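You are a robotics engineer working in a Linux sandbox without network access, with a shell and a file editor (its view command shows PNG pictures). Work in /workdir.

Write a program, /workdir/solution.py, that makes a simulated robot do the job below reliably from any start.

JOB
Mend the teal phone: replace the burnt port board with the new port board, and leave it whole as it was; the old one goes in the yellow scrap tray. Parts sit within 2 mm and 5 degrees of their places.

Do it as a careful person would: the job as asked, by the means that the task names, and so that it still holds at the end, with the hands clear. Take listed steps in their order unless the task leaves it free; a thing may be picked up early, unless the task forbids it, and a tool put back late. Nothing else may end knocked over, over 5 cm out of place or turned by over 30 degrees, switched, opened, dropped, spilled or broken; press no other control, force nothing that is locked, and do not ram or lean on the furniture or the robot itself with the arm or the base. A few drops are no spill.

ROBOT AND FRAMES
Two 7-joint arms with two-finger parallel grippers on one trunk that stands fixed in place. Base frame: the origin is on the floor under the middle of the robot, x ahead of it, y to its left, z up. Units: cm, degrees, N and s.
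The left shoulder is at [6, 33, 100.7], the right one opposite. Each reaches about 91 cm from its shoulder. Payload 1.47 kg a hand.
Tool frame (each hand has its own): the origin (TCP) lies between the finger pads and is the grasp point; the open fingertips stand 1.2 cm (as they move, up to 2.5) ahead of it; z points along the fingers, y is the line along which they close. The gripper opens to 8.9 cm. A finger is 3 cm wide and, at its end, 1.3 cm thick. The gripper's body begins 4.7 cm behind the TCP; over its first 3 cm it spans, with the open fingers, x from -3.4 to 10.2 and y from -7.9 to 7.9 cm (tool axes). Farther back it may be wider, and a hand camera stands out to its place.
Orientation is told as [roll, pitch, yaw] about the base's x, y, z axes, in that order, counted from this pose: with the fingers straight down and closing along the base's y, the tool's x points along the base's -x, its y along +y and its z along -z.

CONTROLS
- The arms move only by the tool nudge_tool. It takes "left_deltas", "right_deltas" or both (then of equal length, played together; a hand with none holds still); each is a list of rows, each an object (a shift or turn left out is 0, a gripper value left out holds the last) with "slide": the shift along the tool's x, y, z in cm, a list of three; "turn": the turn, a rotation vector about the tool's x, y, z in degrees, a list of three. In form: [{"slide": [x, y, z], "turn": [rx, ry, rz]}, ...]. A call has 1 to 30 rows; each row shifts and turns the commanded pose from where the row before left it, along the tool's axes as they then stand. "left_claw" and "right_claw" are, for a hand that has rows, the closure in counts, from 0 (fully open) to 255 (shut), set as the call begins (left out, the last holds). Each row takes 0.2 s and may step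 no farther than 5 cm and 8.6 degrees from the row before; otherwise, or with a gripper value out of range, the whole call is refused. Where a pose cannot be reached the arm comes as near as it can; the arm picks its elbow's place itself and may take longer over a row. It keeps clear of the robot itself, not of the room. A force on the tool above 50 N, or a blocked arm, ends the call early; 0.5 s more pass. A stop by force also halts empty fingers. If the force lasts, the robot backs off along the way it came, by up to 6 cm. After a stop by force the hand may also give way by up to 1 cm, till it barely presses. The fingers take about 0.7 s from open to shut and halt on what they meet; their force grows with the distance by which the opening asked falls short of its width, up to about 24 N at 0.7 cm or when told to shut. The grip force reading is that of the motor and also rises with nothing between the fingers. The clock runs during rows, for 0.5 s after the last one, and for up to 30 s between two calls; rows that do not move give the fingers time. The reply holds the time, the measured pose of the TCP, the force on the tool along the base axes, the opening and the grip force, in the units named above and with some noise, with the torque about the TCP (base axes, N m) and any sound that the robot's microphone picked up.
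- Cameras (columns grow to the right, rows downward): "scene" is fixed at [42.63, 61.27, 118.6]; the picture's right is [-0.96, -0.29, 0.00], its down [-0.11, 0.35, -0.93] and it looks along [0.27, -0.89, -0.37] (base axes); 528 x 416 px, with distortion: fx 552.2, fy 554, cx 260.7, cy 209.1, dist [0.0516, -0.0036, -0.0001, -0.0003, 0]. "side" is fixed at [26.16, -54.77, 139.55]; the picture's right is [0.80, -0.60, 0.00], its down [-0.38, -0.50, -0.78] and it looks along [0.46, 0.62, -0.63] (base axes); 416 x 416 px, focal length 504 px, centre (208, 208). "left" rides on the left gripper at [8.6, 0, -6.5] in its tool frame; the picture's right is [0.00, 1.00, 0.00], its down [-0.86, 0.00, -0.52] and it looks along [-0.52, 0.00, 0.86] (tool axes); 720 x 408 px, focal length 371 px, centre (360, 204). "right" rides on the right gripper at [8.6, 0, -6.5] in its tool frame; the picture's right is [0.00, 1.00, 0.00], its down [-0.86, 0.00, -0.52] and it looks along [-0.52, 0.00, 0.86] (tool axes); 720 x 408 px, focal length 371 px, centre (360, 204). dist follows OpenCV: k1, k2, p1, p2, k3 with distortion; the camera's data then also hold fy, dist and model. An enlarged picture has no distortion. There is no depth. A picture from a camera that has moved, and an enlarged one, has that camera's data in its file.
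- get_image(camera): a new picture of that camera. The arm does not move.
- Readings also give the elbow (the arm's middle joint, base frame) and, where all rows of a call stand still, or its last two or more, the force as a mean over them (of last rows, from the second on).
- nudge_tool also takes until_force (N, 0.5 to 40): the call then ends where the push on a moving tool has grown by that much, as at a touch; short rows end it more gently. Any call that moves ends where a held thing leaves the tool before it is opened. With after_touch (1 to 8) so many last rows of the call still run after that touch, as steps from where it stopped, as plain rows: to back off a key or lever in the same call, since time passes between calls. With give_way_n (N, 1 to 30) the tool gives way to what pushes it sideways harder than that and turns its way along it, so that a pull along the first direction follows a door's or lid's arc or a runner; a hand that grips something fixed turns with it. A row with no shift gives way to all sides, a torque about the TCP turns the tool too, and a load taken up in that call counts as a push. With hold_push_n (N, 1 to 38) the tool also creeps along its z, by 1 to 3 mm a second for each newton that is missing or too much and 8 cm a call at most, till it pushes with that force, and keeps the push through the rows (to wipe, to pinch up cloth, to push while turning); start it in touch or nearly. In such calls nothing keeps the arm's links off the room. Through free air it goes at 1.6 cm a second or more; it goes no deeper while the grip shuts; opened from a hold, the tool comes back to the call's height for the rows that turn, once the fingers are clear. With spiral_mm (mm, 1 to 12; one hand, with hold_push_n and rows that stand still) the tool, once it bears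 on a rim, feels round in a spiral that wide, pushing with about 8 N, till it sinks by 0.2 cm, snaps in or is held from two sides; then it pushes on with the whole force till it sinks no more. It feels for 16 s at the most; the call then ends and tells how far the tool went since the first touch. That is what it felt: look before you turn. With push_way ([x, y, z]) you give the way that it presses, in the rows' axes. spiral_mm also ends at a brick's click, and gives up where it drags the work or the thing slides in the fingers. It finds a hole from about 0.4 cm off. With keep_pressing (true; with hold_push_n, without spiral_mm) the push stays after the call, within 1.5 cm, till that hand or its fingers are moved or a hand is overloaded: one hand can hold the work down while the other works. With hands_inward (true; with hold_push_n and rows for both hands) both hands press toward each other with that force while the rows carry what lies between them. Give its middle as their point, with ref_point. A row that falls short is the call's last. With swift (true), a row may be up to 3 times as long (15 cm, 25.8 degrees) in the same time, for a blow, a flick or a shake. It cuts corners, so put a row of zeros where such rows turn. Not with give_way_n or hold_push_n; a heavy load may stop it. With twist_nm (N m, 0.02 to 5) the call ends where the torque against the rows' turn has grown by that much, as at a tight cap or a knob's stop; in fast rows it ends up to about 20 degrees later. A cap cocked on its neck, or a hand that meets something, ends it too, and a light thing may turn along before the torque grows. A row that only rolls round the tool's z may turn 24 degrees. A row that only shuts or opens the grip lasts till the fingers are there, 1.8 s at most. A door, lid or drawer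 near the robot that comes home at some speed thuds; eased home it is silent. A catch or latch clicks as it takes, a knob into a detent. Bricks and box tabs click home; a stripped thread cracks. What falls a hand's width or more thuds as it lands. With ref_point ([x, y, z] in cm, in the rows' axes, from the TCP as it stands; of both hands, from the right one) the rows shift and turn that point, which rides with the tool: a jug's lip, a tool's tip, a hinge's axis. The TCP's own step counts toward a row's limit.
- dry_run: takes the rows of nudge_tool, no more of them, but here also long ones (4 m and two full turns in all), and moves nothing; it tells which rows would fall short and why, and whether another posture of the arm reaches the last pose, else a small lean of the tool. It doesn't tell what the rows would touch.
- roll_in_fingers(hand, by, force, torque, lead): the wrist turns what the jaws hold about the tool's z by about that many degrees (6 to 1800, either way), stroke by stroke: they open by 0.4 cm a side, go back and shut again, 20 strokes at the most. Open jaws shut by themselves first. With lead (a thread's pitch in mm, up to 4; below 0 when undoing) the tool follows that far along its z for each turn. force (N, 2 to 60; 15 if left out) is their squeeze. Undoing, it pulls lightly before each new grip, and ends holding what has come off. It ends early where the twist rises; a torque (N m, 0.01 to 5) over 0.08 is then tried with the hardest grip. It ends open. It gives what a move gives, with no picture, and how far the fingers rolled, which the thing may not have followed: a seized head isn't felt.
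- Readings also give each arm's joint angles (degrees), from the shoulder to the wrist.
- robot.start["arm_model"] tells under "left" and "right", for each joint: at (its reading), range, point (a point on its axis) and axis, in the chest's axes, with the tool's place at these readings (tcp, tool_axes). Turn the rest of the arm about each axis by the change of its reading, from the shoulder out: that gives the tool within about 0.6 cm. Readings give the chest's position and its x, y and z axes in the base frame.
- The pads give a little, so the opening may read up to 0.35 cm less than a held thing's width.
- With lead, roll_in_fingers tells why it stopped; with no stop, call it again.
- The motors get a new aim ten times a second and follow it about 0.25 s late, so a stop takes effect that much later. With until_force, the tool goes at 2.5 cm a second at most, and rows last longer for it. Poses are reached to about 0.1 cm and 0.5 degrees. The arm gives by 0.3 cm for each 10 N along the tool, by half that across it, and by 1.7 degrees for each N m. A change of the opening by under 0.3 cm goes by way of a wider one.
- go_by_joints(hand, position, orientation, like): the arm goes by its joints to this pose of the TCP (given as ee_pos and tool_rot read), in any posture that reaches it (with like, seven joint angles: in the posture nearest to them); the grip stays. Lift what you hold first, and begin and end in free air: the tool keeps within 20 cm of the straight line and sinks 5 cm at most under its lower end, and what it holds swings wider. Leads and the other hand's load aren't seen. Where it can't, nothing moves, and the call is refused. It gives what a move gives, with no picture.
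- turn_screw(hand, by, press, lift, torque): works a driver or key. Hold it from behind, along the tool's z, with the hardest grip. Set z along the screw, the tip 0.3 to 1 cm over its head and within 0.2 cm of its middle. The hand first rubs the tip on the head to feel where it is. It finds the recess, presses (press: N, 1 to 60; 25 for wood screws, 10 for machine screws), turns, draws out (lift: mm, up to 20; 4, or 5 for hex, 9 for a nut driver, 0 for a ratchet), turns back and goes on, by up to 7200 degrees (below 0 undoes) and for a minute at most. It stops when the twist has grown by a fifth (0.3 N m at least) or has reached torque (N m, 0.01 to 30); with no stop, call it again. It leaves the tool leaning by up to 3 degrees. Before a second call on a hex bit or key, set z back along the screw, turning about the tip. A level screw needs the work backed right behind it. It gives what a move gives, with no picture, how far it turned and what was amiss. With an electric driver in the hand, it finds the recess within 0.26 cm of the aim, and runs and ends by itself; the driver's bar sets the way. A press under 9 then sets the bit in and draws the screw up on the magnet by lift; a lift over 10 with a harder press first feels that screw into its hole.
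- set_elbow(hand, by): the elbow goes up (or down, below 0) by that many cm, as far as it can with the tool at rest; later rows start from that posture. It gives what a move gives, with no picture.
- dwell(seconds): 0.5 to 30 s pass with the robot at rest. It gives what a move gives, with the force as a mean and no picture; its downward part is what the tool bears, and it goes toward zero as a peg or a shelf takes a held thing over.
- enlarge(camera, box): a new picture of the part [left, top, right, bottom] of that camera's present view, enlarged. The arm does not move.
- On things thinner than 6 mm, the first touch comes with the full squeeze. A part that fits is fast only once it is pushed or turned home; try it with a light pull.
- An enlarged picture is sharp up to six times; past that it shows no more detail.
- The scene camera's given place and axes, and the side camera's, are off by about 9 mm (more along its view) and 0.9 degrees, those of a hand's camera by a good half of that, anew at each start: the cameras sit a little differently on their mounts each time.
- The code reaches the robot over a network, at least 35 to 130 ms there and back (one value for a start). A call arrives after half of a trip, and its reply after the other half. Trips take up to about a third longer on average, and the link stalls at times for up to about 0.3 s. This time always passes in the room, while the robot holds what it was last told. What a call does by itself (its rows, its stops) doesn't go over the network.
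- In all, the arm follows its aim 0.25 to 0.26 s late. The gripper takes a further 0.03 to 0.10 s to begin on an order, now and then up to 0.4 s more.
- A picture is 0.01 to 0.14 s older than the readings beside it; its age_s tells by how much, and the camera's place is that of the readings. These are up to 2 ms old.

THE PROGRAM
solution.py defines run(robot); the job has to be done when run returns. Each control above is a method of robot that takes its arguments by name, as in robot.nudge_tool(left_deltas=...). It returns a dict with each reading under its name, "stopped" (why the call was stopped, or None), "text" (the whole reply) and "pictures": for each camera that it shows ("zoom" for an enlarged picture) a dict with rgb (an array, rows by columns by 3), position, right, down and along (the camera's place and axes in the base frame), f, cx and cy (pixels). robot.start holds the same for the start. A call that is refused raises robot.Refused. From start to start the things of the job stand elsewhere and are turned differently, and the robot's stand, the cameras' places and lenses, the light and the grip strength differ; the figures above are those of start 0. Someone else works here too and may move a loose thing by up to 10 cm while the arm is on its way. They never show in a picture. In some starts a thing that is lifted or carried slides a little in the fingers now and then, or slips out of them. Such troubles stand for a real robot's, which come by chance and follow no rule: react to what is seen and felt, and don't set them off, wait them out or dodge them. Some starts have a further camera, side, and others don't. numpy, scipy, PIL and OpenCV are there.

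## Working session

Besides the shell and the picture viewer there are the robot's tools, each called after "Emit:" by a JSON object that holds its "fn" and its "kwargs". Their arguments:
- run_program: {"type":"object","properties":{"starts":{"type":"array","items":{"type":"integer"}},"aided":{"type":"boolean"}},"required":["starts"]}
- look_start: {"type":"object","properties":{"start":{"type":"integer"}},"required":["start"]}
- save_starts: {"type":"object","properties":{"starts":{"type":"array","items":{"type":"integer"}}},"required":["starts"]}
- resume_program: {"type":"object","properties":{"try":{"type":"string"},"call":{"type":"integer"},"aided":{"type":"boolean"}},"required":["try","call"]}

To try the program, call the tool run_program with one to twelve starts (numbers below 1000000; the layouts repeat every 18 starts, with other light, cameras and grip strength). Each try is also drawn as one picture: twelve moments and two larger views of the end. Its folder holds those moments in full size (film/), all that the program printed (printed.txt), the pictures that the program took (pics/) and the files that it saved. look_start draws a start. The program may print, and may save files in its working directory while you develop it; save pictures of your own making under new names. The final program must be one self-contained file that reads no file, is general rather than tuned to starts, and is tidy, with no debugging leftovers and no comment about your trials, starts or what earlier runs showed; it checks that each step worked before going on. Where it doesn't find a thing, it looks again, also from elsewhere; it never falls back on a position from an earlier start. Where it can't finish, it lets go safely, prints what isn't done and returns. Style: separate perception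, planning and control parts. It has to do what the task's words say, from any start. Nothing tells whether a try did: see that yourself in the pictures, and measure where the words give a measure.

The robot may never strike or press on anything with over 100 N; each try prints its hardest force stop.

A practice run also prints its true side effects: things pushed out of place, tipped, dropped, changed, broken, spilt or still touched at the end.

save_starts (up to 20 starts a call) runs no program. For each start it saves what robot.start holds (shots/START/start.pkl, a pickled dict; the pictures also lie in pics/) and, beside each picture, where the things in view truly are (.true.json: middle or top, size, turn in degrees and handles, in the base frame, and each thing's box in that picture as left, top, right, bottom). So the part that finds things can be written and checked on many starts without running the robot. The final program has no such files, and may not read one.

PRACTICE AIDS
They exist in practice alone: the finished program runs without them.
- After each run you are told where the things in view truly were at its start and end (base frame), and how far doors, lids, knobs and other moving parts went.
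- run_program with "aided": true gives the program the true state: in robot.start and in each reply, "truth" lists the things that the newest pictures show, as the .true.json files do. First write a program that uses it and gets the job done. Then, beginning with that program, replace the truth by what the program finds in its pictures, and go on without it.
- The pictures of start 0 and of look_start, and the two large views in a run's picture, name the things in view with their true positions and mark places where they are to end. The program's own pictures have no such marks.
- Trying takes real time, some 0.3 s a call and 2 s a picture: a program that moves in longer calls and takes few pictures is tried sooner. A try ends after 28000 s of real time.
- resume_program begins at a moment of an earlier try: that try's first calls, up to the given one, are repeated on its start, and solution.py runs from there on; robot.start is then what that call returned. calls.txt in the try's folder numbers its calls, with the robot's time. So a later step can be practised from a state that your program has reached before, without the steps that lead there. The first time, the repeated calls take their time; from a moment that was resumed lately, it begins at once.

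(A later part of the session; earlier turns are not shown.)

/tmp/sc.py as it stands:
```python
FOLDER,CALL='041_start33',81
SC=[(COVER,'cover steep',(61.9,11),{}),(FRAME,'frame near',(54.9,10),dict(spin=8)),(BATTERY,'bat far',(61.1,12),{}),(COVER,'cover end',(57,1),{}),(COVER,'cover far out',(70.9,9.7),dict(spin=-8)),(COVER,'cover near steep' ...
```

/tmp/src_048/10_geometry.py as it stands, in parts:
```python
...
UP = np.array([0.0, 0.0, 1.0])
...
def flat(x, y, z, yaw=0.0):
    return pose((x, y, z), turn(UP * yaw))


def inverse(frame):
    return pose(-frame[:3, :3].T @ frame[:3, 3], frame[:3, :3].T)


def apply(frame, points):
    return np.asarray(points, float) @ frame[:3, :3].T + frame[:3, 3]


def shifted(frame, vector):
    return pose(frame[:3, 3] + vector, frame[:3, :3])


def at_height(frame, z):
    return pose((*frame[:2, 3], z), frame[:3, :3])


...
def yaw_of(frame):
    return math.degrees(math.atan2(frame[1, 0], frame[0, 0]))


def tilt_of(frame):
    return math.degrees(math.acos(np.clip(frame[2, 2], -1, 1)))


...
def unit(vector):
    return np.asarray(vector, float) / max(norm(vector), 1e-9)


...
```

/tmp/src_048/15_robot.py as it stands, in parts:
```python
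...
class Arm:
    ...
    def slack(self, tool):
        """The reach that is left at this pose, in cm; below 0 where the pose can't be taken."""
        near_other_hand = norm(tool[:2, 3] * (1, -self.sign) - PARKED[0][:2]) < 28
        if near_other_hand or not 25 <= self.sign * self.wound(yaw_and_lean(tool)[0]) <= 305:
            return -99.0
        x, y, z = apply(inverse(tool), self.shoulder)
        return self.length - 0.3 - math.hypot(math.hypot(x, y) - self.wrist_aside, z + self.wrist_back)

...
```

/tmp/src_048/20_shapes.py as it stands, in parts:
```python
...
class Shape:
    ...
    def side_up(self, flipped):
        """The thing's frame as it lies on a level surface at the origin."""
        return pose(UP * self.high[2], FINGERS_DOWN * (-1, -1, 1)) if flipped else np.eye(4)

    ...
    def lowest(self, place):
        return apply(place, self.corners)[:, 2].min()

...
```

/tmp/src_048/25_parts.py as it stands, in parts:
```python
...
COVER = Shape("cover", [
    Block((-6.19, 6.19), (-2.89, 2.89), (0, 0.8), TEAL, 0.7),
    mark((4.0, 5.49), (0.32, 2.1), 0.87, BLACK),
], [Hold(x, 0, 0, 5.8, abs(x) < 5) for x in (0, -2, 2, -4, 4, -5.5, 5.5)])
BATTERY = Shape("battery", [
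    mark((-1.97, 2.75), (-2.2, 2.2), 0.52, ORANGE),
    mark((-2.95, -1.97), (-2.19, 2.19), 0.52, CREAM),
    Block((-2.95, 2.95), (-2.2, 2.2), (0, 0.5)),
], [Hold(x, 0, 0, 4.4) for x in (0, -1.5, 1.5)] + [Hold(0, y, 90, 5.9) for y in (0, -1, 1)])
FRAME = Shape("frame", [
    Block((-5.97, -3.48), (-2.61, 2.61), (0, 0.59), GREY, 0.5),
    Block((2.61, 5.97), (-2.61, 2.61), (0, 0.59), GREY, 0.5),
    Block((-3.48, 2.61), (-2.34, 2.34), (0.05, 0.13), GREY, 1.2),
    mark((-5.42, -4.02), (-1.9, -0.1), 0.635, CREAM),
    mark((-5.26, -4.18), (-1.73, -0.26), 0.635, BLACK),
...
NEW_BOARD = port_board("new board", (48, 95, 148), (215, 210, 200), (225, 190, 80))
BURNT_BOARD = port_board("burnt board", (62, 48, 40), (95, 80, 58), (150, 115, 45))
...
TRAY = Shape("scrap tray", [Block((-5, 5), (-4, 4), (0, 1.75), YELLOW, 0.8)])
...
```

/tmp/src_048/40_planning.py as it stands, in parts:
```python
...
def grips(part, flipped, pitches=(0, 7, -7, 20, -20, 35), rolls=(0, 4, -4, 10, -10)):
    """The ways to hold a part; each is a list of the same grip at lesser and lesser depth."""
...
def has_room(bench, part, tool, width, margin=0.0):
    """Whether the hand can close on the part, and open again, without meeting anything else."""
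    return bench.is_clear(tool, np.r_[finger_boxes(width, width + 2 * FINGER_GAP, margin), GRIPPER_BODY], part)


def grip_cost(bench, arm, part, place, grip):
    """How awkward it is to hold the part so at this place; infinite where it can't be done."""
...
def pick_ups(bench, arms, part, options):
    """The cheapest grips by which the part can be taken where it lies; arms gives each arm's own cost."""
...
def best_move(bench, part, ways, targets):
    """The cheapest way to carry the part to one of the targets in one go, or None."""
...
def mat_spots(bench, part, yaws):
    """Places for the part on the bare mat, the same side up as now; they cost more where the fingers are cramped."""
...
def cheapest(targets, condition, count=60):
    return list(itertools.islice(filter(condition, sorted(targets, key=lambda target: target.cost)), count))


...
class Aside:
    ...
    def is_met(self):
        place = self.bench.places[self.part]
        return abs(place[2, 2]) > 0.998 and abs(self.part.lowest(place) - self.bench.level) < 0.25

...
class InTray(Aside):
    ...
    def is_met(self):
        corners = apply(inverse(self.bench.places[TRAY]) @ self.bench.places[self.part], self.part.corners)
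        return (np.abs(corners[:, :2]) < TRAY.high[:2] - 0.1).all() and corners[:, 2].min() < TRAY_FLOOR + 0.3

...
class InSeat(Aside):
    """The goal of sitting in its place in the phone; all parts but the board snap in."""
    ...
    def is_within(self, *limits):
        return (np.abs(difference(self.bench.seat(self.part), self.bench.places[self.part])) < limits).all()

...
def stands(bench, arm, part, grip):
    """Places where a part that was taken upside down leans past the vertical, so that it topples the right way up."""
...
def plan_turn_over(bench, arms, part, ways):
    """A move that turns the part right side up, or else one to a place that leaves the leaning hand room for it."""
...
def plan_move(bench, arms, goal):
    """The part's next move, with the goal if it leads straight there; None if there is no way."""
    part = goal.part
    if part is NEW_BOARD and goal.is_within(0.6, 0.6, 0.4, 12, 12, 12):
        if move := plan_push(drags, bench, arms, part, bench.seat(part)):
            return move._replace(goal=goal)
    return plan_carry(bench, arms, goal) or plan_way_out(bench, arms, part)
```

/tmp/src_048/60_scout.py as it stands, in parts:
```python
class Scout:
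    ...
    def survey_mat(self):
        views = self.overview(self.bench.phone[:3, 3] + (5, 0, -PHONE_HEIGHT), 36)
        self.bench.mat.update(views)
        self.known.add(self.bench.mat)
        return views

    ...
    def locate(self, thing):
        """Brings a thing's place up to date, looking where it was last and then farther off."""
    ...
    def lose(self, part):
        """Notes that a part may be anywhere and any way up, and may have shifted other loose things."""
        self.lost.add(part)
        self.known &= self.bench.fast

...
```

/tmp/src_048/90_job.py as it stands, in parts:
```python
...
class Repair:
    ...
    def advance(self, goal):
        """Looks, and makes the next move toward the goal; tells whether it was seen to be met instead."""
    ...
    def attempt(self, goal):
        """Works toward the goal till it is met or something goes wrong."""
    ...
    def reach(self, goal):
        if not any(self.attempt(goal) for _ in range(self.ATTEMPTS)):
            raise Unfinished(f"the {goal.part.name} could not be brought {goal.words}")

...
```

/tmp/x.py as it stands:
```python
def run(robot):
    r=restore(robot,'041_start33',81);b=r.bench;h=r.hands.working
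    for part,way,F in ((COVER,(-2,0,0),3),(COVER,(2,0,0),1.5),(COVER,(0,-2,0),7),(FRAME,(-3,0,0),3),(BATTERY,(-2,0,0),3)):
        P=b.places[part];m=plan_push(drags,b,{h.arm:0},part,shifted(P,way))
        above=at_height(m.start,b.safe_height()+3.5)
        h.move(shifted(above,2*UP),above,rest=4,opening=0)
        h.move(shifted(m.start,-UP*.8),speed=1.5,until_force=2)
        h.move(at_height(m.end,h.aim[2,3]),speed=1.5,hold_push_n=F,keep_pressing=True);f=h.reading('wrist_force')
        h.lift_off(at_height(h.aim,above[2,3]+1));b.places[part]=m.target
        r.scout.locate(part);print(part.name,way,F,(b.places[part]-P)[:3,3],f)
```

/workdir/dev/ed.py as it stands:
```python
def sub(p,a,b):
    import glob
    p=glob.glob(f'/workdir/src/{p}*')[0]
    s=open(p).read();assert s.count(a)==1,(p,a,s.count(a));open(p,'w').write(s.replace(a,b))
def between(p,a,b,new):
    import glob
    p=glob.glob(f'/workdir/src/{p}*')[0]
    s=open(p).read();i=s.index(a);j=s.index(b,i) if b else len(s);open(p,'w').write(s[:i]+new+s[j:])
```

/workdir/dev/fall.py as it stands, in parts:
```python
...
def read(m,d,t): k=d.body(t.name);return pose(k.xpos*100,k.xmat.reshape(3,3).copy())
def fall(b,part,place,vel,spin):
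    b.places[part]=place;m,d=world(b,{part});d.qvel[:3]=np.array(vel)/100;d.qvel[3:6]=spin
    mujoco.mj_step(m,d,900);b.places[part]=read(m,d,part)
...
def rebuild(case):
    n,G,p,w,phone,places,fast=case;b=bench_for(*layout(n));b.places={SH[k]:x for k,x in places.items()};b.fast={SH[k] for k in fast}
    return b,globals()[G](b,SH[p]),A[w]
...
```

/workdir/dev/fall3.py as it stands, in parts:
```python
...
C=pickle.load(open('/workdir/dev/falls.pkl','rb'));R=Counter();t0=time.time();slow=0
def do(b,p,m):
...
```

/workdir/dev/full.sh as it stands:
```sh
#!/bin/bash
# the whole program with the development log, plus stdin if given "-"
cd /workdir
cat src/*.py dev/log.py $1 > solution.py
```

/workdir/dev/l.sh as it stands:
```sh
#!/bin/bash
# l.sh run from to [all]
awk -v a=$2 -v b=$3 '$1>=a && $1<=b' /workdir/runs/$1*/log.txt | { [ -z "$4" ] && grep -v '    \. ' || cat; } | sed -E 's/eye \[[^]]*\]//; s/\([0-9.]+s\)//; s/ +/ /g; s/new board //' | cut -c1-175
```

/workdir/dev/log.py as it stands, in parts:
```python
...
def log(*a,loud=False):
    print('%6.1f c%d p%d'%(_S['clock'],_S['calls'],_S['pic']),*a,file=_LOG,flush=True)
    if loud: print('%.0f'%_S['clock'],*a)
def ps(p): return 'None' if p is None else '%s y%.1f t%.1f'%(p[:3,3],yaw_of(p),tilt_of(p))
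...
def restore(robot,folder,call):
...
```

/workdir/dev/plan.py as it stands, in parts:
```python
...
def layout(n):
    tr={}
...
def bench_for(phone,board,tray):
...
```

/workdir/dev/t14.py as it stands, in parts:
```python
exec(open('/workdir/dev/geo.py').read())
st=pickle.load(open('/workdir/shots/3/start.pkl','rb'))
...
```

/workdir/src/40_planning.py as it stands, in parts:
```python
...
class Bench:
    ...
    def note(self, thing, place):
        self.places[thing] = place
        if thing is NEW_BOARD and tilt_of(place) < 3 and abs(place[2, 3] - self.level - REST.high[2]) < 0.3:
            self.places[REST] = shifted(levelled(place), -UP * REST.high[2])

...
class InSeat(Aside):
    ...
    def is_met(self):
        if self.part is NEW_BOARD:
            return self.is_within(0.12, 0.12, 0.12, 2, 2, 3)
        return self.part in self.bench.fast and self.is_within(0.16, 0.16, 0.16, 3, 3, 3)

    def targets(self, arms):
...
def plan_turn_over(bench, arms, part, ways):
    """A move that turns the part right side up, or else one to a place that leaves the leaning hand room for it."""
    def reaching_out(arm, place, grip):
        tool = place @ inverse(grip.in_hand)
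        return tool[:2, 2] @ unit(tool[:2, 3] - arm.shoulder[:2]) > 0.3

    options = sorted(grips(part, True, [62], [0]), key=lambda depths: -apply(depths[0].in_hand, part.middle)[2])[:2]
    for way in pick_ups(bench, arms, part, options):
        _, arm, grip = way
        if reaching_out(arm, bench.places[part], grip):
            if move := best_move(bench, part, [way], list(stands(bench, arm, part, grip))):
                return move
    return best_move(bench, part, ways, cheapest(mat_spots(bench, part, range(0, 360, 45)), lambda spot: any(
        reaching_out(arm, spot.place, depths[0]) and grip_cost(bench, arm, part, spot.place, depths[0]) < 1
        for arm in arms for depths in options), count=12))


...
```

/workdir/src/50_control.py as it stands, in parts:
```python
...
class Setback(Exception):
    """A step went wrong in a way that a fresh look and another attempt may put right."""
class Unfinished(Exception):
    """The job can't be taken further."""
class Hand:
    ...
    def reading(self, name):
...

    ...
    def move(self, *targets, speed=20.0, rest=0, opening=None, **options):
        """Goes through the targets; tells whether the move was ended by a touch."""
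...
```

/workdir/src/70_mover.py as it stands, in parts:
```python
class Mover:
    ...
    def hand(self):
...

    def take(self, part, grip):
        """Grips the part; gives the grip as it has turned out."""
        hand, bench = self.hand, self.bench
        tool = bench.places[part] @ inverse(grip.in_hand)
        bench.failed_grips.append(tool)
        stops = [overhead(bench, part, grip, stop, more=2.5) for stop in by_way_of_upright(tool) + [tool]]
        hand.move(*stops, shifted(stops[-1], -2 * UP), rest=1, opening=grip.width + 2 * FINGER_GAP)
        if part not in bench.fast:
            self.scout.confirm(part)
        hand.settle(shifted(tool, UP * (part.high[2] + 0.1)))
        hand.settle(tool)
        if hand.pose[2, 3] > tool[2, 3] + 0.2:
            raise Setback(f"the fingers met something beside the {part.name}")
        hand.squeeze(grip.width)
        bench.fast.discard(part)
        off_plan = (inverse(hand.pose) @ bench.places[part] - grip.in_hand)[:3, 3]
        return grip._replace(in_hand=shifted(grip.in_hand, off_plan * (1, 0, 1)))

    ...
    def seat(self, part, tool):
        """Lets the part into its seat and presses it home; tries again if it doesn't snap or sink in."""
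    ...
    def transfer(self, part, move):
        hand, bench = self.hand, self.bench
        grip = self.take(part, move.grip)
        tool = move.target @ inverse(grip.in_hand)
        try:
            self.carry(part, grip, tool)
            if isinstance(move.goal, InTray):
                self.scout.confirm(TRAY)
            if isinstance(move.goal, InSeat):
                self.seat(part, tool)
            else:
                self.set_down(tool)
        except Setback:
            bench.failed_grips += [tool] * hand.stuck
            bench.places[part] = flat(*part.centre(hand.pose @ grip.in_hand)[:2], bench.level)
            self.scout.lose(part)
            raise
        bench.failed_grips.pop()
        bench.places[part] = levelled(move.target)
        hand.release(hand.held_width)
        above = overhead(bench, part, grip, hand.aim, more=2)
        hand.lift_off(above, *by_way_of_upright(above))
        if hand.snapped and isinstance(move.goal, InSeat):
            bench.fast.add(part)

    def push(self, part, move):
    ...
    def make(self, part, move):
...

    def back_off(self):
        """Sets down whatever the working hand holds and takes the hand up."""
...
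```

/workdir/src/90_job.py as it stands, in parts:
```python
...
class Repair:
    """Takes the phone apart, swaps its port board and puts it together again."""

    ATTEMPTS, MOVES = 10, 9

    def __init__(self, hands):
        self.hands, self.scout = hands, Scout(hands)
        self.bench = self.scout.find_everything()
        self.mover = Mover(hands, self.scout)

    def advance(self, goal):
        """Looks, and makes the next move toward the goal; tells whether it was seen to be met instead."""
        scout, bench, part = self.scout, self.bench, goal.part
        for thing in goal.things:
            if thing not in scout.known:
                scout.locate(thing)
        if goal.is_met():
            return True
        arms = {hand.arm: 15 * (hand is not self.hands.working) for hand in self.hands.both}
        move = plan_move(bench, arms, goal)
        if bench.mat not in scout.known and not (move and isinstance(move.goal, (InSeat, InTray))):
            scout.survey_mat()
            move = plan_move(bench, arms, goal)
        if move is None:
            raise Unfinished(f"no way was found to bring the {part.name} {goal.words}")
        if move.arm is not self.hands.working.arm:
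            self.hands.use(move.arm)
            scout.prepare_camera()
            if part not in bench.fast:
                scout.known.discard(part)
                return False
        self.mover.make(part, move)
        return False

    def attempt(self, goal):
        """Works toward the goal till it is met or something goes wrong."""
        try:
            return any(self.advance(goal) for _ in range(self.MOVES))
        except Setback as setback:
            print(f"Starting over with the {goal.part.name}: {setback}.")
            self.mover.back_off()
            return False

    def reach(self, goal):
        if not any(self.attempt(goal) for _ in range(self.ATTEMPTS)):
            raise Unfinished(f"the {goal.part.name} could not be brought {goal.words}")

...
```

```bash
cd /workdir && for r in runs/041* runs/048* runs/049*; do echo -n "$(grep -m1 'calibrate_eye cover' $r/log.txt | sed -E 's/.* q([0-9.]+) \[ *[0-9.]+ +[-0-9.]+ +([0-9.]+) *\].*/\1:\2/') "; done; echo; echo mat; grep -h -E 'identify (cover|battery|frame) q' runs/048*/log.txt runs/049_start1[01][013-9]/log.txt | sed -E 's/.*identify ([a-z]+) q[0-9.]+ \[ *[-0-9.]+ +[-0-9.]+ +([0-9.]+) *\].*/\1 \2/' | python -c "
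import sys,numpy as np,collections
D=collections.defaultdict(list)
for l in sys.stdin:
    n,v=l.split();v=float(v);D[n,v>75.5].append(v)
for n,v in sorted(D.items()): v=np.array(v);print(n,len(v),np.percentile(v,[5,25,50,75,95]).round(2))
"; grep -h -E 'identify (new|burnt) board q' runs/048*/log.txt runs/049_start1[01][013-9]/log.txt | sed -E 's/.*identify ([a-z]+) board q[0-9.]+ \[ *[-0-9.]+ +[-0-9.]+ +([0-9.]+) *\].*/\1 \2/' | python -c "
import sys,numpy as np,collections
D=collections.defaultdict(list)
for l in sys.stdin:
    n,v=l.split();v=float(v);D[n,int(v>75)+int(v>76)].append(v)
for n,v in sorted(D.items()): v=np.array(v);print(n,len(v),np.percentile(v,[5,25,50,75,95]).round(2))
"; dev/l.sh 049_start111 0 9999 all | grep -B12 -A12 -E 'heard: pop' | tail -42 | cut -c1-140
```

```text
0.89:76.34 0.94:76.36 0.85:76.35 0.88:76.35 0.93:76.36 0.90:76.45 0.88:76.37 0.91:76.35 0.92:76.34 0.89:76.33 0.92:76.33 0.93:76.34 0.93:76.3 0.94:76.31 0.90:76.31 0.89:76.34 0.86:76.4 0.94:76.3 0.91:76.29 0.90:76.31 0.88:76.37 0.89:76.34 0.91:76.34 0.93:76.33 
mat
('battery', False) 25 [74.17 74.19 74.2  74.21 74.54]
('battery', True) 19 [76.47 76.49 76.51 76.54 76.59]
('cover', False) 26 [74.13 74.16 74.18 74.19 74.44]
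('cover', True) 34 [75.59 76.26 76.32 76.36 76.93]
('frame', False) 23 [74.15 74.18 74.2  74.22 74.23]
('frame', True) 19 [76.34 76.35 76.37 76.4  76.47]
('burnt', 0) 36 [74.54 74.6  74.62 74.65 74.68]
('new', 0) 10 [74.18 74.22 74.23 74.24 74.26]
('new', 1) 20 [75.37 75.4  75.41 75.42 75.45]
('new', 2) 17 [76.34 76.36 76.39 76.4  76.41]
 129.8 c71 p21 . l 1 [68.05, 1.7, 79.28] [0.0, -0.1, -90.0] F [0.3, -0.2, -0.2] w 6.19 0.2 
 131.0 c72 p21 . l 3 [67.97, 1.66, 78.64] [0.0, -0.1, -90.1] F [0.0, 0.2, 0.2] w 6.19 0.0 
 132.9 c73 p21 . l 3 [68.0, 1.66, 78.64] [0.1, -0.1, -90.0] F [-0.3, 0.5, -0.1] w 5.24 27.2 
 133.9 c74 p21 . l 2 [67.97, 1.67, 79.72] [0.1, -0.1, -90.0] F [-0.8, -0.5, 0.1] w 5.24 27.0 heard: pop
 136.5 c75 p21 . l 10 [76.07, 23.61, 79.73] [0.0, -0.1, -90.0] F [-0.9, -0.8, -0.6] w 5.24 27.7 
 138.3 c76 p21 . l 6 [75.99, 23.67, 76.84] [0.1, -0.1, -90.0] F [0.3, -0.1, 0.4] w 5.24 27.2 
 140.2 c77 p21 . l 5 [75.99, 23.62, 76.48] [0.1, -0.1, -90.0] F [-0.3, -0.8, 0.5] w 5.24 27.9 stopped in row 5 (left hand): the force on the
 141.6 c78 p21 . l 3 [75.99, 23.62, 76.48] [0.1, -0.1, -90.0] F [0.2, 0.3, 0.0] w 6.22 0.1 
 143.6 c79 p21 . l 7 [76.03, 23.6, 81.65] [0.1, -0.1, -90.0] F [0.0, 0.1, -0.4] w 6.22 0.1 
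 145.8 c80 p21 . l 8 [75.41, 27.34, 88.54] [-0.2, 2.1, -135.1] F [0.4, 0.5, 0.1] w 8.91 0.1 
 148.4 c82 p22 . l 9 [74.56, 22.53, 87.4] [0.1, 22.2, -105.0] F [0.2, 0.2, 0.5] w 8.91 0.0 
 151.3 c84 p23 . l 11 [75.12, 29.36, 88.31] [0.0, -7.9, -60.1] F [0.3, -0.1, -0.9] w 8.91 0.1 
 151.3 c85 p24 identify frame q0.78 [75.99 27.94 74.23] y-90.1 t0.0 
 151.3 c85 p24 advance DONE frame Aside 
 154.6 c86 p24 . l 11 [71.59, -5.17, 88.42] [0.1, -18.0, -60.0] F [0.2, 0.4, 0.0] w 8.91 0.1 
 159.4 c88 p25 . l 20 [68.11, -8.45, 87.81] [0.1, 21.9, 179.9] F [0.6, -0.1, 0.4] w 8.91 0.0 
--
 411.2 c223 p64 . l 3 [60.99, 5.81, 76.68] [-0.1, -0.1, 179.6] F [0.2, 0.6, -0.1] w 4.41 27.5 
 413.0 c224 p64 . l 6 [61.07, 5.93, 80.07] [-0.1, 0.0, 179.7] F [0.0, -1.1, -1.4] w 4.41 27.3 
 416.1 c225 p64 . l 12 [68.04, 6.4, 80.04] [-0.1, 0.0, -90.2] F [0.1, 0.2, -0.8] w 4.41 27.5 
 417.1 c226 p64 . l 2 [68.04, 6.37, 79.79] [-0.2, 0.0, -90.2] F [0.5, -0.4, -0.7] w 4.41 27.7 
 417.9 c227 p64 . l 1 [68.04, 6.35, 79.45] [-0.1, 0.0, -90.2] F [0.0, -0.3, 0.2] w 4.41 27.3 
 418.7 c228 p64 . l 1 [68.03, 6.36, 79.39] [-0.2, 0.0, -90.2] F [-0.1, -0.8, 0.1] w 4.41 27.3 
 419.5 c229 p64 . l 1 [68.05, 6.44, 79.13] [-0.2, 0.0, -90.3] F [0.3, -0.3, 0.5] w 4.41 27.4 
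 425.6 c230 p64 . l 27 [68.01, 6.42, 78.99] [-0.2, 0.0, -90.3] F [-0.3, -0.8, -0.3] w 4.41 27.6 heard: snap
 425.6 c230 p64 feel_round [68.01 6.42 78.99] F [-0.3, -0.8, -0.3] 
 427.2 c231 p64 . l 5 [68.01, 6.42, 78.99] [-0.2, 0.0, -90.3] F [-7.7, 2.6, 12.1] w 4.41 27.5 
 427.2 c231 p64 press [68.01 6.42 78.99] F [-7.7, 2.6, 12.1] 
 427.2 c231 p64 seat battery clicked True miss [-0. 0.02 0.01] 
 429.1 c232 p64 . l 3 [68.05, 6.43, 78.97] [-0.2, 0.0, -90.2] F [0.6, -0.9, 0.3] w 5.4 0.1 heard: pop
 430.7 c233 p64 . l 5 [68.03, 6.49, 81.26] [0.2, -0.2, -90.2] F [-0.1, 0.3, 0.5] w 5.4 0.1 
 433.1 c234 p64 . l 9 [68.13, 6.5, 87.87] [-0.1, -7.7, -135.1] F [-0.9, 0.5, 0.0] w 8.9 0.1 
 435.5 c236 p65 . l 8 [65.27, 1.6, 86.52] [0.0, 22.0, -120.0] F [-0.8, 0.7, -1.0] w 8.9 0.0 
 438.9 c238 p66 . l 13 [67.97, 6.35, 87.9] [0.1, -7.8, -60.1] F [-0.3, -0.5, 0.4] w 8.9 0.1 
 438.9 c239 p67 identify battery q0.96 [68.01 6.4 76.5 ] y-90.6 t0.0 
 438.9 c239 p67 plan_move battery InSeat InSeat left w4.4 cost 2 tool [68.01 6.4 78.94] yaw 269 lean [0. 0.] -> [68. 6.4 76.48] y-90.1 t0.0 
 441.9 c240 p67 . l 7 [67.95, 6.46, 80.5] [-0.1, -0.1, -90.9] F [-0.3, -0.2, -0.6] w 5.4 0.0 
 441.9 c241 p68 fit battery q0.88 [ 0.04 -0.01 -0.04] 
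 443.6 c242 p68 . l 4 [68.02, 6.46, 79.42] [-0.1, -0.1, -90.8] F [0.8, -0.1, 1.1] w 5.4 0.1 
 444.4 c243 p68 . l 1 [68.0, 6.38, 79.57] [0.1, 0.3, -90.3] F [0.1, 0.5, 0.5] w 5.4 0.0 
 445.4 c244 p68 . l 2 [67.99, 6.35, 78.96] [0.1, 0.3, -90.3] F [-0.4, 0.0, 0.6] w 5.4 0.1 
 447.3 c245 p68 . l 3 [67.99, 6.37, 78.93] [0.1, 0.4, -90.3] F [0.3, 0.2, 0.1] w 4.41 27.2 
```

```bash
cd /workdir && sed -n '126,131p' runs/049_start102/calls.txt | cut -c1-300; python - <<'E'
import sys;sys.path.insert(0,'/workdir/dev')
from ed import *
sub('90',"""        if goal.is_met():
            return True
""","""        if goal.is_met():
            if isinstance(goal, InSeat):
                bench.places[part] = bench.seat(part)
            return True
""")
E
for r in runs/048* runs/049* runs/041*; do grep -B1 -E 'w 1\.[2-7][0-9]? [0-9.]+ *$' $r/log.txt | grep -A1 -m1 -E '\] w 2\.[45]' | sed -E 's/.*\] \[[^]]*\] F/F/' | tr '\n' '|'; echo; done 2>/dev/null | head -30
```

```text
126 217.7 s nudge_tool
127 218.5 s nudge_tool
128 220.2 s nudge_tool
129 222.0 s nudge_tool
130 223.7 s nudge_tool
131 226.1 s nudge_tool
F [0.1, -0.1, -0.6] w 2.54 0.0 |F [-0.3, 0.4, 0.4] w 1.59 10.7 |
F [0.5, 0.1, 0.1] w 2.58 0.1 |F [0.4, 0.6, 0.1] w 1.61 14.1 |
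F [0.7, -0.1, -0.7] w 2.52 0.1 |F [-0.5, 0.9, 0.3] w 1.62 10.0 |
F [-0.2, 0.8, 0.4] w 2.55 0.2 |F [0.7, 0.5, -0.1] w 1.6 9.1 |
F [0.5, -0.2, 0.4] w 2.55 0.1 |F [0.1, 0.6, 2.9] w 1.61 13.6 |
F [-0.2, -0.6, 0.2] w 2.57 0.0 |F [-0.9, -1.0, -0.2] w 1.63 10.9 |
F [-0.1, 0.3, 0.4] w 2.55 0.1 |F [0.2, 0.0, -0.5] w 1.6 10.5 |
F [-0.2, -0.1, 0.0] w 2.57 0.1 |F [0.5, -0.6, 0.4] w 1.6 13.1 |
F [-1.4, 0.2, 3.1] w 2.56 0.1 |F [-1.3, -0.8, 7.2] w 1.25 2.0 |
F [0.3, 0.0, -0.9] w 2.57 0.0 |F [0.1, -0.5, -0.4] w 1.62 10.4 |
F [-1.0, -0.2, 0.2] w 2.56 0.0 |F [-0.3, 0.7, 0.5] w 1.58 10.5 |
F [-0.6, -0.1, -0.5] w 2.57 0.1 |F [0.9, 0.2, 2.3] w 1.61 10.4 |
F [0.2, -0.8, -0.3] w 2.56 0.1 |F [0.1, -0.1, -0.6] w 1.61 8.9 |
F [0.1, -1.0, -0.6] w 2.56 0.1 |F [-1.0, 0.3, -0.7] w 1.59 11.9 |
F [-0.2, -0.2, 0.1] w 2.56 0.1 |F [-0.4, -0.8, -0.6] w 1.61 8.8 |
F [0.5, -0.4, 0.1] w 2.57 0.0 |F [-0.9, -0.1, -1.0] w 1.59 8.0 |
F [-0.9, 0.1, 0.9] w 2.55 0.1 |F [-1.4, 1.0, -0.2] w 1.59 10.4 |
F [0.2, 0.1, 0.4] w 2.56 0.5 |F [-0.4, 0.5, 0.4] w 1.64 10.8 |
F [0.3, 0.8, -0.1] w 2.56 0.1 |F [-0.2, 0.8, 0.9] w 1.6 10.1 |
F [0.1, -1.0, -0.3] w 2.56 0.0 |F [0.1, -0.1, -0.7] w 1.6 13.4 |
F [1.0, -0.3, 0.0] w 2.55 0.3 |F [0.5, 0.0, -0.3] w 1.58 10.3 |
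F [-0.4, -0.7, 0.0] w 2.56 0.1 |F [-1.3, -0.4, 0.0] w 1.6 10.6 |

F [0.5, 0.5, 0.5] w 2.55 0.0 |F [0.2, 0.5, 0.5] w 1.59 13.4 |
```

```bash
cd /workdir && python - <<'E'
import sys;sys.path.insert(0,'/workdir/dev')
from ed import *
sub('40',"""        if self.part is NEW_BOARD:
            return self.is_within(0.12, 0.12, 0.12, 2, 2, 3)
        return self.part in self.bench.fast and self.is_within(0.16, 0.16, 0.16, 3, 3, 3)
""","""        return (self.part is NEW_BOARD or self.part in self.bench.fast) and self.is_within(0.14, 0.14, 0.18, 2, 2, 3)
""")
sub('40',"""        self.places[thing] = place
        if thing is NEW""","""        self.places[thing] = shifted(place, UP * max(self.level - thing.lowest(place), 0))
        if thing is NEW""")
sub('70',"""            raise Setback(f"the fingers met something beside the {part.name}")
""","""            raise Setback(f"the fingers met something beside the {part.name}")
        if hand.reading("wrist_force")[2] > 2:
            hand.move(shifted(hand.aim, UP * 0.14))
""")
sub('70',"""        if hand.snapped and isinstance(move.goal, InSeat):
            bench.fast.add(part)
""","""        if isinstance(move.goal, InSeat) and part is not NEW_BOARD:
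            if not hand.snapped:
                raise Setback(f"the {part.name} did not snap in")
            bench.fast.add(part)
""")
sub('90',"ATTEMPTS, MOVES = 10, 9","ATTEMPTS, MOVES = 12, 20")
between('90',"    def attempt(","    def reach(",'''    def attempt(self, goal):
        """Works toward the goal; tells whether it was met before anything went wrong."""
        try:
            if any(self.advance(goal) for _ in range(self.MOVES)):
                return True
        except Setback as setback:
            print(f"Starting over with the {goal.part.name}: {setback}.")
            self.mover.back_off()
            return False
        raise Unfinished(f"the {goal.part.name} came no nearer to going {goal.words}")

''')
E
cat dev/fall3.py | head -80
```

```text
"recovery loop in my own model, till there is a grip"
import sys;args=sys.argv[1:];sys.argv=['x'];exec(open('/workdir/dev/fall.py').read())
from collections import Counter
C=pickle.load(open('/workdir/dev/falls.pkl','rb'));R=Counter();t0=time.time();slow=0
def do(b,p,m):
    b.pushes.append(m);free=set(b.places)-b.fast
    ex='<body name="f" pos="0 0 0"><joint type="slide" axis="1 0 0" damping="40" stiffness="3000"/><joint type="slide" axis="0 1 0" damping="40" stiffness="3000"/><joint type="slide" axis="0 0 1" damping="40" stiffness="%g"/><joint type="hinge" axis="0 0 1" damping=".1" stiffness="5" armature=".001"/><geom type="box" mass=".2" friction="0.53" pos="%s" quat="%s" size=".0145 .013 .03"/></body>'%(0 if m.on_top else 3000,v(m.start[:3,2]*(tip_reach(0)-3)),q(m.start[:3,:3]))
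    ex=ex.replace('pos="0 0 0"','pos="%s" gravcomp="1"'%v(m.start[:3,3]+UP*1*m.on_top))
    mm,d=world(b,free,ex);way=(m.end-m.start)[:3,3]/100;ang=turn_of(m.end[:3,:3]@m.start[:3,:3].T)[2];N=int(norm(way)/.03/.02)+1
    if m.on_top: d.qfrc_applied[-2]=-1-p.radius;mujoco.mj_step(mm,d,700)
    for k in range(N):
        mm.qpos_spring[-4:-2]=way[:2]*(k+1)/N;mm.qpos_spring[-1]=math.radians(ang)*(k+1)/N;mujoco.mj_step(mm,d,20)
        if norm(d.qpos[-4:-2]-mm.qpos_spring[-4:-2])*3000>8: break
    for t in free: b.places[t]=read(mm,d,t)
    mm,d=world(b,free);mujoco.mj_step(mm,d,600)
    for t in free: b.places[t]=read(mm,d,t)
sel=[int(a) for a in args[2:]] or range(int(args[0]),len(C),int(args[1]))
for i in sel:
    b,g,w=rebuild(C[i]);p=g.part;out=[];ok=False;T0=tilt_of(b.places[p])
    for g in [Aside(b,p)]*(p is FRAME)+[g]:
      ok=False
      for k in range(10):
        P=b.places[p]
        if P[2,3]<70: out.append('OFF');break
        if g.is_met(): ok=True;break
        t1=time.time();m=plan_move(b,{a:15*(a is not w) for a in A},g);slow=max(slow,time.time()-t1)
        if m is None: out.append('NONE');break
        w=m.arm
        if isinstance(m,Push) and not m.goal:
            do(b,p,m);out.append('%s%.0f>%.1f/t%.0f'%('D' if m.on_top else 'S',norm((m.end-m.start)[:3,3]),norm((b.places[p]-P)[:2,3]),tilt_of(b.places[p])))
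        elif m.goal and type(g) is InSeat: b.places[p]=m.target;b.fast.add(p);out.append('seat')
        else: fall(b,p,shifted(m.target,.03*UP),(0,0,0),(0,0,0));out.append('c(%.0f,%.0f)t%.0f'%(*m.target[:2,3],tilt_of(b.places[p])))
      if not ok: break
    R[ok,len(out)]+=1
    if not ok or len(out)>4 or args[2:] or T0>90: print(i,C[i][0],p.name,'t%.0f'%T0,(inverse(b.phone)@C[i][5][p.name])[:3,3].round(1),*out,'ok' if ok else 'FAIL',flush=True)
print(sorted(R.items()),time.time()-t0,slow)
```

```bash
cd /workdir && python - <<'E'
import sys;sys.path.insert(0,'/workdir/dev')
from ed import *
sub('40',"shifted(place, UP * max(self.level - thing.lowest(place), 0))","at_height(place, max(place[2, 3], self.level))")
E
cd dev; cat fall.py | head -70; timeout 300 python fall3.py 0 1 510 113 2>&1 | tail
```

```text
"my own rough model: where parts land when they fall along a carry"
__name__='x';exec(open('/workdir/dev/plan.py').read())
import mujoco,copy
MASS={COVER:.012,BATTERY:.03,FRAME:.015,NEW_BOARD:.004,BURNT_BOARD:.004,TRAY:.05,REST:.03}
def q(R): x,y,z,w=Rotation.from_matrix(R).as_quat();return '%g %g %g %g'%(w,x,y,z)
def v(a): return ' '.join('%g'%(k/100) for k in a)
def geoms(boxes,m=None):
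    vol=np.prod(boxes[:,1]-boxes[:,0],axis=1)
    return ''.join('<geom type="box" pos="%s" size="%s" %s/>'%(v(b.mean(0)),v((b[1]-b[0])/2),'mass="%g"'%(m*w/vol.sum()) if m else '') for b,w in zip(boxes,vol))
def world(b,free,extra=''):
    s='<mujoco><option timestep="0.001" cone="elliptic" impratio="3"/><default><geom friction="0.5 0.002 0.0001" solref="0.004 1" solimp="0.95 0.99 0.0003"/></default><worldbody><geom type="plane" size="2 2 1" pos="0 0 %g"/>'%(b.level/100)
    s+='<body pos="%s" quat="%s">%s</body>'%(v(b.phone[:3,3]),q(b.phone[:3,:3]),geoms(PHONE.boxes))
    for t,p in b.places.items():
        s+='<body name="%s" pos="%s" quat="%s">%s%s</body>'%(t.name,v(p[:3,3]),q(p[:3,:3]),'<freejoint/>'*(t in free),geoms(TRAY_WALLS if t is TRAY else t.boxes,MASS[t]))
    m=mujoco.MjModel.from_xml_string(s+extra+'</worldbody></mujoco>');return m,mujoco.MjData(m)
def read(m,d,t): k=d.body(t.name);return pose(k.xpos*100,k.xmat.reshape(3,3).copy())
def fall(b,part,place,vel,spin):
    b.places[part]=place;m,d=world(b,{part});d.qvel[:3]=np.array(vel)/100;d.qvel[3:6]=spin
    mujoco.mj_step(m,d,900);b.places[part]=read(m,d,part)
def clone(b):
    c=copy.copy(b);c.places=dict(b.places);c.fast=set(b.fast);c.failed_grips=[];c.pushes=[];return c
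def cases(n,rng,per):
    b=bench_for(*layout(n));w=max(A,key=lambda a:a.slack(pose(b.phone[:3,3],tool_rotation(180))))
    for G,p in ((Aside,COVER),(Aside,BATTERY),(Aside,FRAME),(InTray,BURNT_BOARD),(InSeat,NEW_BOARD),(InSeat,FRAME),(InSeat,BATTERY),(InSeat,COVER)):
        g=G(b,p)
        while not g.is_met():
            m=plan_move(b,{a:15*(a is not w) for a in A},g);w=m.arm;b.fast.discard(p)
            ends=[overhead(b,p,m.grip,pl@inverse(m.grip.in_hand)) for pl in (b.places[p],m.target)]
            ys=[w.wound(yaw_of(e@pose(rotation=FINGERS_DOWN))) for e in ends];way=ends[1][:3,3]-ends[0][:3,3];T=max(norm(way)/14,abs(ys[1]-ys[0])/41)
            for s in rng.uniform(0,1,per):
                c=clone(b);t=pose(ends[0][:3,3]+s*way,turn(UP*s*(ys[1]-ys[0]))@ends[0][:3,:3])
                fall(c,p,t@m.grip.in_hand,way/T*rng.uniform(.5,1.1),rng.normal(0,1.5,3))
                yield n,G.__name__,p.name,A.index(w),c.phone,{k.name:x for k,x in c.places.items()},[k.name for k in c.fast]
            b.places[p]=m.target
            if m.goal and G is InSeat and p is not NEW_BOARD: b.fast.add(p)
SH={s.name:s for s in MASS}
def rebuild(case):
    n,G,p,w,phone,places,fast=case;b=bench_for(*layout(n));b.places={SH[k]:x for k,x in places.items()};b.fast={SH[k] for k in fast}
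    return b,globals()[G](b,SH[p]),A[w]
if sys.argv[1:]==['make']:
    rng=np.random.default_rng(0);C=[c for n in range(18) for c in cases(n,rng,4)];pickle.dump(C,open('/workdir/dev/falls.pkl','wb'));print(len(C))
    for name in SH:
        t=np.array([tilt_of(c[5][name]) for c in C if c[2]==name])
        if len(t): print(name,len(t),np.histogram(t,[0,3,8,15,25,40,60,120,181])[0])
510 15 new board t41 [11.8 -2.  -1.3] S6>5.1/t178 D2>1.3/t180 D1>1.4/t180 D1>1.4/t180 S2>0.7/t180 S2>1.5/t180 D1>1.3/t180 D2>1.3/t180 S2>1.5/t180 S2>1.5/t180 FAIL
113 3 new board t61 [17.5 -4.8 -1.1] S3>1.5/t0 c(62,-7)t0 seat ok
[((False, 10), 1), ((True, 3), 1)] 164.55992078781128 22.823818922042847
```

```bash
cd /workdir/dev && cat > /tmp/t.py <<'E'
import sys;sys.argv=['x'];exec(open('/workdir/dev/fall.py').read())
p=NEW_BOARD
for n in (15,1,3,4,2,0):
    b=bench_for(*layout(n))
    for q_,dx in ((COVER,(8,20)),(BATTERY,(-2,18)),(FRAME,(14,24))): b.places[q_]=flat(b.phone[0,3]+dx[0],b.phone[1,3]+dx[1],b.level,-90);b.fast.discard(q_)
    b.places[BURNT_BOARD]=b.places[TRAY]@flat(0,0,.4);b.fast.clear()
    b.places[p]=flat(b.phone[0,3]-5.5,b.phone[1,3]-3,b.level,20)@p.side_up(True)
    arms={A[0]:0,A[1]:15}
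    for k in range(3):
        t=time.time();ways=pick_ups(b,arms,p,list(grips(p,True)))
        options = sorted(grips(p, True, [62], [0]), key=lambda depths: -apply(depths[0].in_hand, p.middle)[2])[:2]
        m=plan_turn_over(b,arms,p,ways)
        print(n,len(ways),len(options),[apply(d[0].in_hand,p.middle).round(2) for d in options][:1],len(pick_ups(b,arms,p,options)),m and (m.arm.side,m.target[:3,3].round(1),round(yaw_of(m.target)),round(tilt_of(m.target))),'%.0fs'%(time.time()-t))
        if not m or tilt_of(m.target)<170: break
        b.places[p]=m.target
E
timeout 550 python /tmp/t.py
```

```text
15 0 2 [array([-0.38,  0.  ,  4.2 ])] 1 ('left', array([65.8,  8.9, 76.1]), -50, 75) 1s
1 0 2 [array([-0.38,  0.  ,  4.2 ])] 1 ('left', array([66. ,  4.2, 76.1]), 180, 75) 1s
3 0 2 [array([-0.38,  0.  ,  4.2 ])] 1 ('left', array([75.9, 14.2, 76.1]), -155, 75) 1s
4 0 2 [array([-0.38,  0.  ,  4.2 ])] 1 ('left', array([61.8, -6.1, 76.1]), -50, 75) 1s
2 0 2 [array([-0.38,  0.  ,  4.2 ])] 2 ('left', array([60.8,  3.9, 76.1]), -50, 75) 1s
0 0 2 [array([-0.38,  0.  ,  4.2 ])] 2 ('left', array([ 56.9, -17.8,  76.1]), -155, 75) 1s
```

```bash
cd /workdir && python - <<'E'
import sys;sys.path.insert(0,'/workdir/dev')
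from ed import *
sub('40',"""    options = sorted(grips(part, True, [62], [0]), key=lambda depths: -apply(depths[0].in_hand, part.middle)[2])[:2]
""","""    # The part has to jut out past the fingertips, though not so far that only its end is held.
    options = [depths for depths in grips(part, True, [62], [0]) if 3 < apply(depths[0].in_hand, part.middle)[2] < 4]
""")
E
cd dev; cat > /tmp/t.py <<'E'
import sys;sys.argv=['x','0','1','-1']
src=open('/workdir/dev/fall3.py').read().split('sel=[')[0];exec(src)
b,g,w=rebuild(C[510]);p=g.part;arms={a:15*(a is not w) for a in A}
m=plan_move(b,arms,g);do(b,p,m)
print({k.name:(v[:3,3].round(1),round(yaw_of(v)),round(tilt_of(v))) for k,v in b.places.items()},b.phone[:3,3])
t=time.time();ways=pick_ups(b,arms,p,list(grips(p,True)))
options = [depths for depths in grips(p, True, [62], [0]) if 3 < apply(depths[0].in_hand, p.middle)[2] < 4]
print(len(ways),len(options),len(pick_ups(b,arms,p,options)),time.time()-t)
spots=list(mat_spots(b,p,range(0,360,45)));print(len(spots))
for s in spots[:3]+spots[300:303]:
    print(s.place[:3,3].round(1),round(yaw_of(s.place)),[(round(a.slack(s.place@inverse(d[0].in_hand)),1),has_room(b,p,s.place@inverse(d[0].in_hand),1.6),round(grip_cost(b,a,p,s.place,d[0]),1)) for a in A for d in options])
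m=plan_turn_over(b,arms,p,ways);print(m and m.target,time.time()-t)
E
timeout 550 python /tmp/t.py
```

```text
{'burnt board': (array([70.5, -8. , 74.6]), -90, 0), 'battery': (array([67. , 22. , 74.2]), -90, 0), 'cover': (array([68. , 11. , 74.2]), -90, 0), 'frame': (array([58. , 30. , 74.2]), -90, 0), 'scrap tray': (array([70.5, -8. , 74.2]), -90, 0), 'new board': (array([61.1, -0.9, 74.7]), -25, 178), 'board rest': (array([58.8, -4.5, 74.2]), -52, 0)} [58.   11.   76.35]
12 2 0 1.2904634475708008
4180
[ 49.  -15.   74.6] 0 [(20.2, True, 4), (-15.1, True, inf), (9.4, True, 4), (27.0, True, 4)]
[ 50.  -15.   74.6] 0 [(19.4, True, 4), (-15.6, True, inf), (8.7, True, 4), (26.1, True, 4)]
[ 51.  -15.   74.6] 0 [(18.6, True, 4), (-16.0, True, inf), (8.1, True, 4), (25.1, True, 4)]
[53.   8.  74.6] 0 [(23.5, False, inf), (1.6, False, inf), (-11.1, False, inf), (20.1, False, inf)]
[54.   8.  74.6] 0 [(22.5, False, inf), (0.9, False, inf), (-11.7, False, inf), (19.2, False, inf)]
[62.   8.  74.6] 0 [(14.8, False, inf), (-4.6, False, inf), (-16.3, False, inf), (12.0, False, inf)]
None 21.02112364768982
```

```bash
cd /workdir && python - <<'E'
import sys;sys.path.insert(0,'/workdir/dev')
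from ed import *
sub('40',"spot.place, depths[0]) < 1\n","spot.place, depths[0]) < 4.5\n")
E
(cd dev; timeout 300 python fall3.py 0 1 510 113 2>&1 | tail -3)
cat > dev/ex5.py <<'E'
def flip(r,part):
    "turns the part upside down"
    b=r.bench;r.scout.survey_mat()
    if part not in r.scout.known: r.scout.locate(part)
    arms={r.hands.working.arm:0}
    ro=lambda arm,place,grip:(t:=place@inverse(grip.in_hand))[:2,2]@unit(t[:2,3]-arm.shoulder[:2])>.3
    options=[d for d in grips(part,False,[62],[0]) if 3<apply(d[0].in_hand,part.middle)[2]<4]
    ways=pick_ups(b,arms,part,list(grips(part,False)))
    m=best_move(b,part,ways,cheapest(mat_spots(b,part,range(0,360,45)),lambda s:any(ro(a,s.place,d[0]) and grip_cost(b,a,part,s.place,d[0])<4.5 for a in arms for d in options),count=12))
    r.mover.make(part,m);r.scout.locate(part);r.scout.survey_mat()
    for way in pick_ups(b,arms,part,options):
        _,arm,grip=way
        if ro(arm,b.places[part],grip) and (m:=best_move(b,part,[way],list(stands(b,arm,part,grip)))): break
    log('FLIP',ps(m.target));r.mover.make(part,m);r.scout.lose(part)
def run(robot):
    r=restore(robot,FOLDER,CALL);g=InSeat(r.bench,NEW_BOARD)
    flip(r,NEW_BOARD);r.scout.locate(NEW_BOARD);print('flipped:',ps(r.bench.places[NEW_BOARD]))
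    try: r.reach(g);print('ok',_S['clock'])
    except Unfinished as e: print(e)
    log('END')
E
grep -E 'DONE burnt' runs/049_start1{09,05,08}/log.txt | cut -c1-100
```

```text
510 15 new board t41 [11.8 -2.  -1.3] S6>5.1/t178 c(62,-11)t180 c(62,-11)t0 seat ok
113 3 new board t61 [17.5 -4.8 -1.1] S3>1.5/t0 c(62,-7)t0 seat ok
[((True, 3), 1), ((True, 4), 1)] 16.539647102355957 8.104912757873535
runs/049_start109/log.txt: 179.7 c111 p31 advance DONE burnt board InTray  (0.5s)
runs/049_start109/log.txt: 362.3 c237 p70 advance DONE burnt board InTray  (0.7s)
runs/049_start105/log.txt: 224.3 c137 p40 advance DONE burnt board InTray  (0.4s)
runs/049_start105/log.txt: 419.0 c255 p68 advance DONE burnt board InTray  (0.7s)
runs/049_start108/log.txt: 178.9 c119 p31 advance DONE burnt board InTray  (0.4s)
runs/049_start108/log.txt: 372.1 c250 p56 advance DONE burnt board InTray  (0.7s)
```

```bash
cd /workdir && echo "FOLDER,CALL='049_start108',119" > /tmp/sc.py && cat /tmp/sc.py dev/ex5.py > /tmp/x.py && dev/full.sh /tmp/x.py
```

```text
(no output)
```

Emit:
{"fn": "resume_program", "kwargs": {"try": "049_start108", "call": 119}}

```text
start 108: the program crashed; ended at 238 s after 45 calls; force stops 0; side effects: none; picture: runs/050_start108/film.png
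truly, at the start (base frame, cm): new port board middle [69.6, -25.6, 75.6], turned 27.0 degrees; teal back cover middle [63.0, -4.0, 76.8], turned -90.0 degrees; scrap top [72.3, 1.7, 74.6], turned -1.0 degrees; board rest middle [69.6, -25.6, 74.8], turned -63.0 degrees; orange phone middle [59.0, -46.0, 74.6], turned -86.0 degrees
truly, at the end (base frame, cm): new port board middle [64.0, -28.0, 74.4], turned 90.0 degrees; grey speaker frame middle [59.2, 15.0, 74.5], turned -90.0 degrees; orange phone battery middle [60.0, -20.1, 74.5], turned -90.0 degrees; teal back cover middle [72.1, -12.1, 74.6], turned -90.0 degrees; scrap top [72.3, 1.7, 74.6], turned -1.0 degrees; board rest middle [69.6, -25.6, 74.8], turned -63.0 degrees; orange phone middle [59.0, -46.0, 74.6], turned -86.0 degrees; new phone screen middle [74.0, -47.0, 75.6], turned 90.0 degrees; screen rest middle [74.0, -47.0, 74.8], turned -90.0 degrees; yellow scrap tray middle [72.3, 1.7, 75.1], turned -1.0 degrees; screen carton middle [95.0, -35.0, 77.0], turned -88.0 degrees; screen press middle [62.5, -66.0, 76.5], turned -90.0 degrees; phone leaflet middle [94.3, -4.2, 87.3], turned -88.0 degrees; clear press plate middle [77.3, -68.0, 76.0], turned -90.0 degrees
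Traceback (most recent call last):
  File "solution.py", line 1642, in run
    flip(r,NEW_BOARD);r.scout.locate(NEW_BOARD);print('flipped:',ps(r.bench.places[NEW_BOARD]))
    ~~~~^^^^^^^^^^^^^
  File "solution.py", line 1639, in flip
    log('FLIP',ps(m.target));r.mover.make(part,m);r.scout.lose(part)
                             ~~~~~~~~~~~~^^^^^^^^
  File "solution.py", line 1427, in make
    self.push(part, move) if isinstance(move, Push) else self.transfer(part, move)
                                                         ~~~~~~~~~~~~~^^^^^^^^^^^^
  File "solution.py", line 1382, in transfer
    grip = self.take(part, move.grip)
  File "solution.py", line 1350, in take
    hand.squeeze(grip.width)
    ~~~~~~~~~~~~^^^^^^^^^^^^
  File "solution.py", line 1152, in squeeze
    raise Setback("the fingers missed the part")
<run_path>.Setback: the fingers missed the part
```

```bash
cd /workdir; dev/l.sh 050 205 240 all | tail -16; ls runs/050_start108/film runs/050_start108/pics | tail -30 | tr '\n' ' '
```

```text
 217.6 c148 p9 identify q0.86 [ 63.94 -28.05 74.2 ] y89.8 t0.0 
 220.6 c149 p9 . r 11 [62.49, -10.21, 101.11] [-0.3, 21.7, 179.8] F [0.9, 0.5, 0.0] w 8.89 0.0 
 222.4 c151 p10 . r 6 [62.43, 1.73, 101.14] [-0.3, 21.7, 179.8] F [0.9, 0.0, 0.0] w 8.89 0.1 
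 222.4 c152 p11 FLIP [ 57. -27.77 76.41] y0.0 t105.0
 226.9 c153 p11 . r 19 [61.32, -28.19, 80.32] [-0.8, 62.0, 179.0] F [0.3, 0.3, -0.4] w 2.63 0.0 
 226.9 c154 p12 fit q0.85 [-0.03 -0. 0.07] 
 229.8 c155 p12 . r 11 [61.29, -28.15, 77.29] [-0.9, 62.0, 178.9] F [-0.3, 0.2, -0.3] w 2.63 0.0 
 230.6 c156 p12 . r 1 [61.45, -28.14, 77.27] [0.2, 61.9, 179.9] F [0.6, -0.4, -0.4] w 2.63 0.0 
 231.3 c157 p12 . r 1 [61.36, -27.98, 77.24] [0.1, 61.9, 179.9] F [-0.3, -0.1, 0.4] w 2.63 0.0 
 232.1 c158 p12 . r 1 [61.36, -27.99, 77.23] [0.1, 61.9, 179.9] F [0.3, 0.4, -1.0] w 2.63 0.1 
 232.8 c159 p12 . r 1 [61.45, -28.1, 77.34] [0.1, 61.9, 179.9] F [-0.7, 0.8, 0.1] w 2.63 0.0 
 233.6 c160 p12 . r 1 [61.4, -28.09, 77.18] [-0.5, 62.2, 179.4] F [0.1, 1.0, 0.0] w 2.63 0.1 
 234.5 c161 p12 . r 2 [61.48, -28.01, 76.69] [0.0, 62.0, 179.8] F [-0.2, 0.2, 1.8] w 2.63 0.0 
 235.3 c162 p12 . r 1 [61.4, -28.09, 76.79] [0.1, 61.8, 179.9] F [0.3, 0.1, -0.5] w 2.63 0.1 
 236.7 c163 p12 . r 3 [61.4, -28.08, 76.81] [0.1, 61.9, 179.9] F [-0.2, 0.1, 0.1] w 1.25 0.8 
 238.1 c164 p12 . r 3 [61.4, -28.08, 76.81] [0.1, 61.9, 179.9] F [-0.2, 0.0, -0.5] w 2.63 0.0 
10_203s.png 11_238s.png  runs/050_start108/pics: 144_zoom.json 144_zoom.png 147_right.json 147_right.png 149_right.json 149_right.png 151_zoom.json 151_zoom.png 153_zoom.json 153_zoom.png 156_zoom.json 156_zoom.png 158_zoom.json 158_zoom.png 172_zoom.json 172_zoom.png 175_zoom.json 175_zoom.png 177_zoom.json 177_zoom.png 179_right.json 179_right.png 181_right.json 181_right.png 184_zoom.json 184_zoom.png 
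```

```bash
cd /workdir && sed -i 's/if 3<apply(d\[0\].in_hand,part.middle)\[2\]<4/if 2<apply(d[0].in_hand,part.middle)[2]<3/' dev/ex5.py && cat /tmp/sc.py dev/ex5.py > /tmp/x.py && dev/full.sh /tmp/x.py
```

```text
(no output)
```

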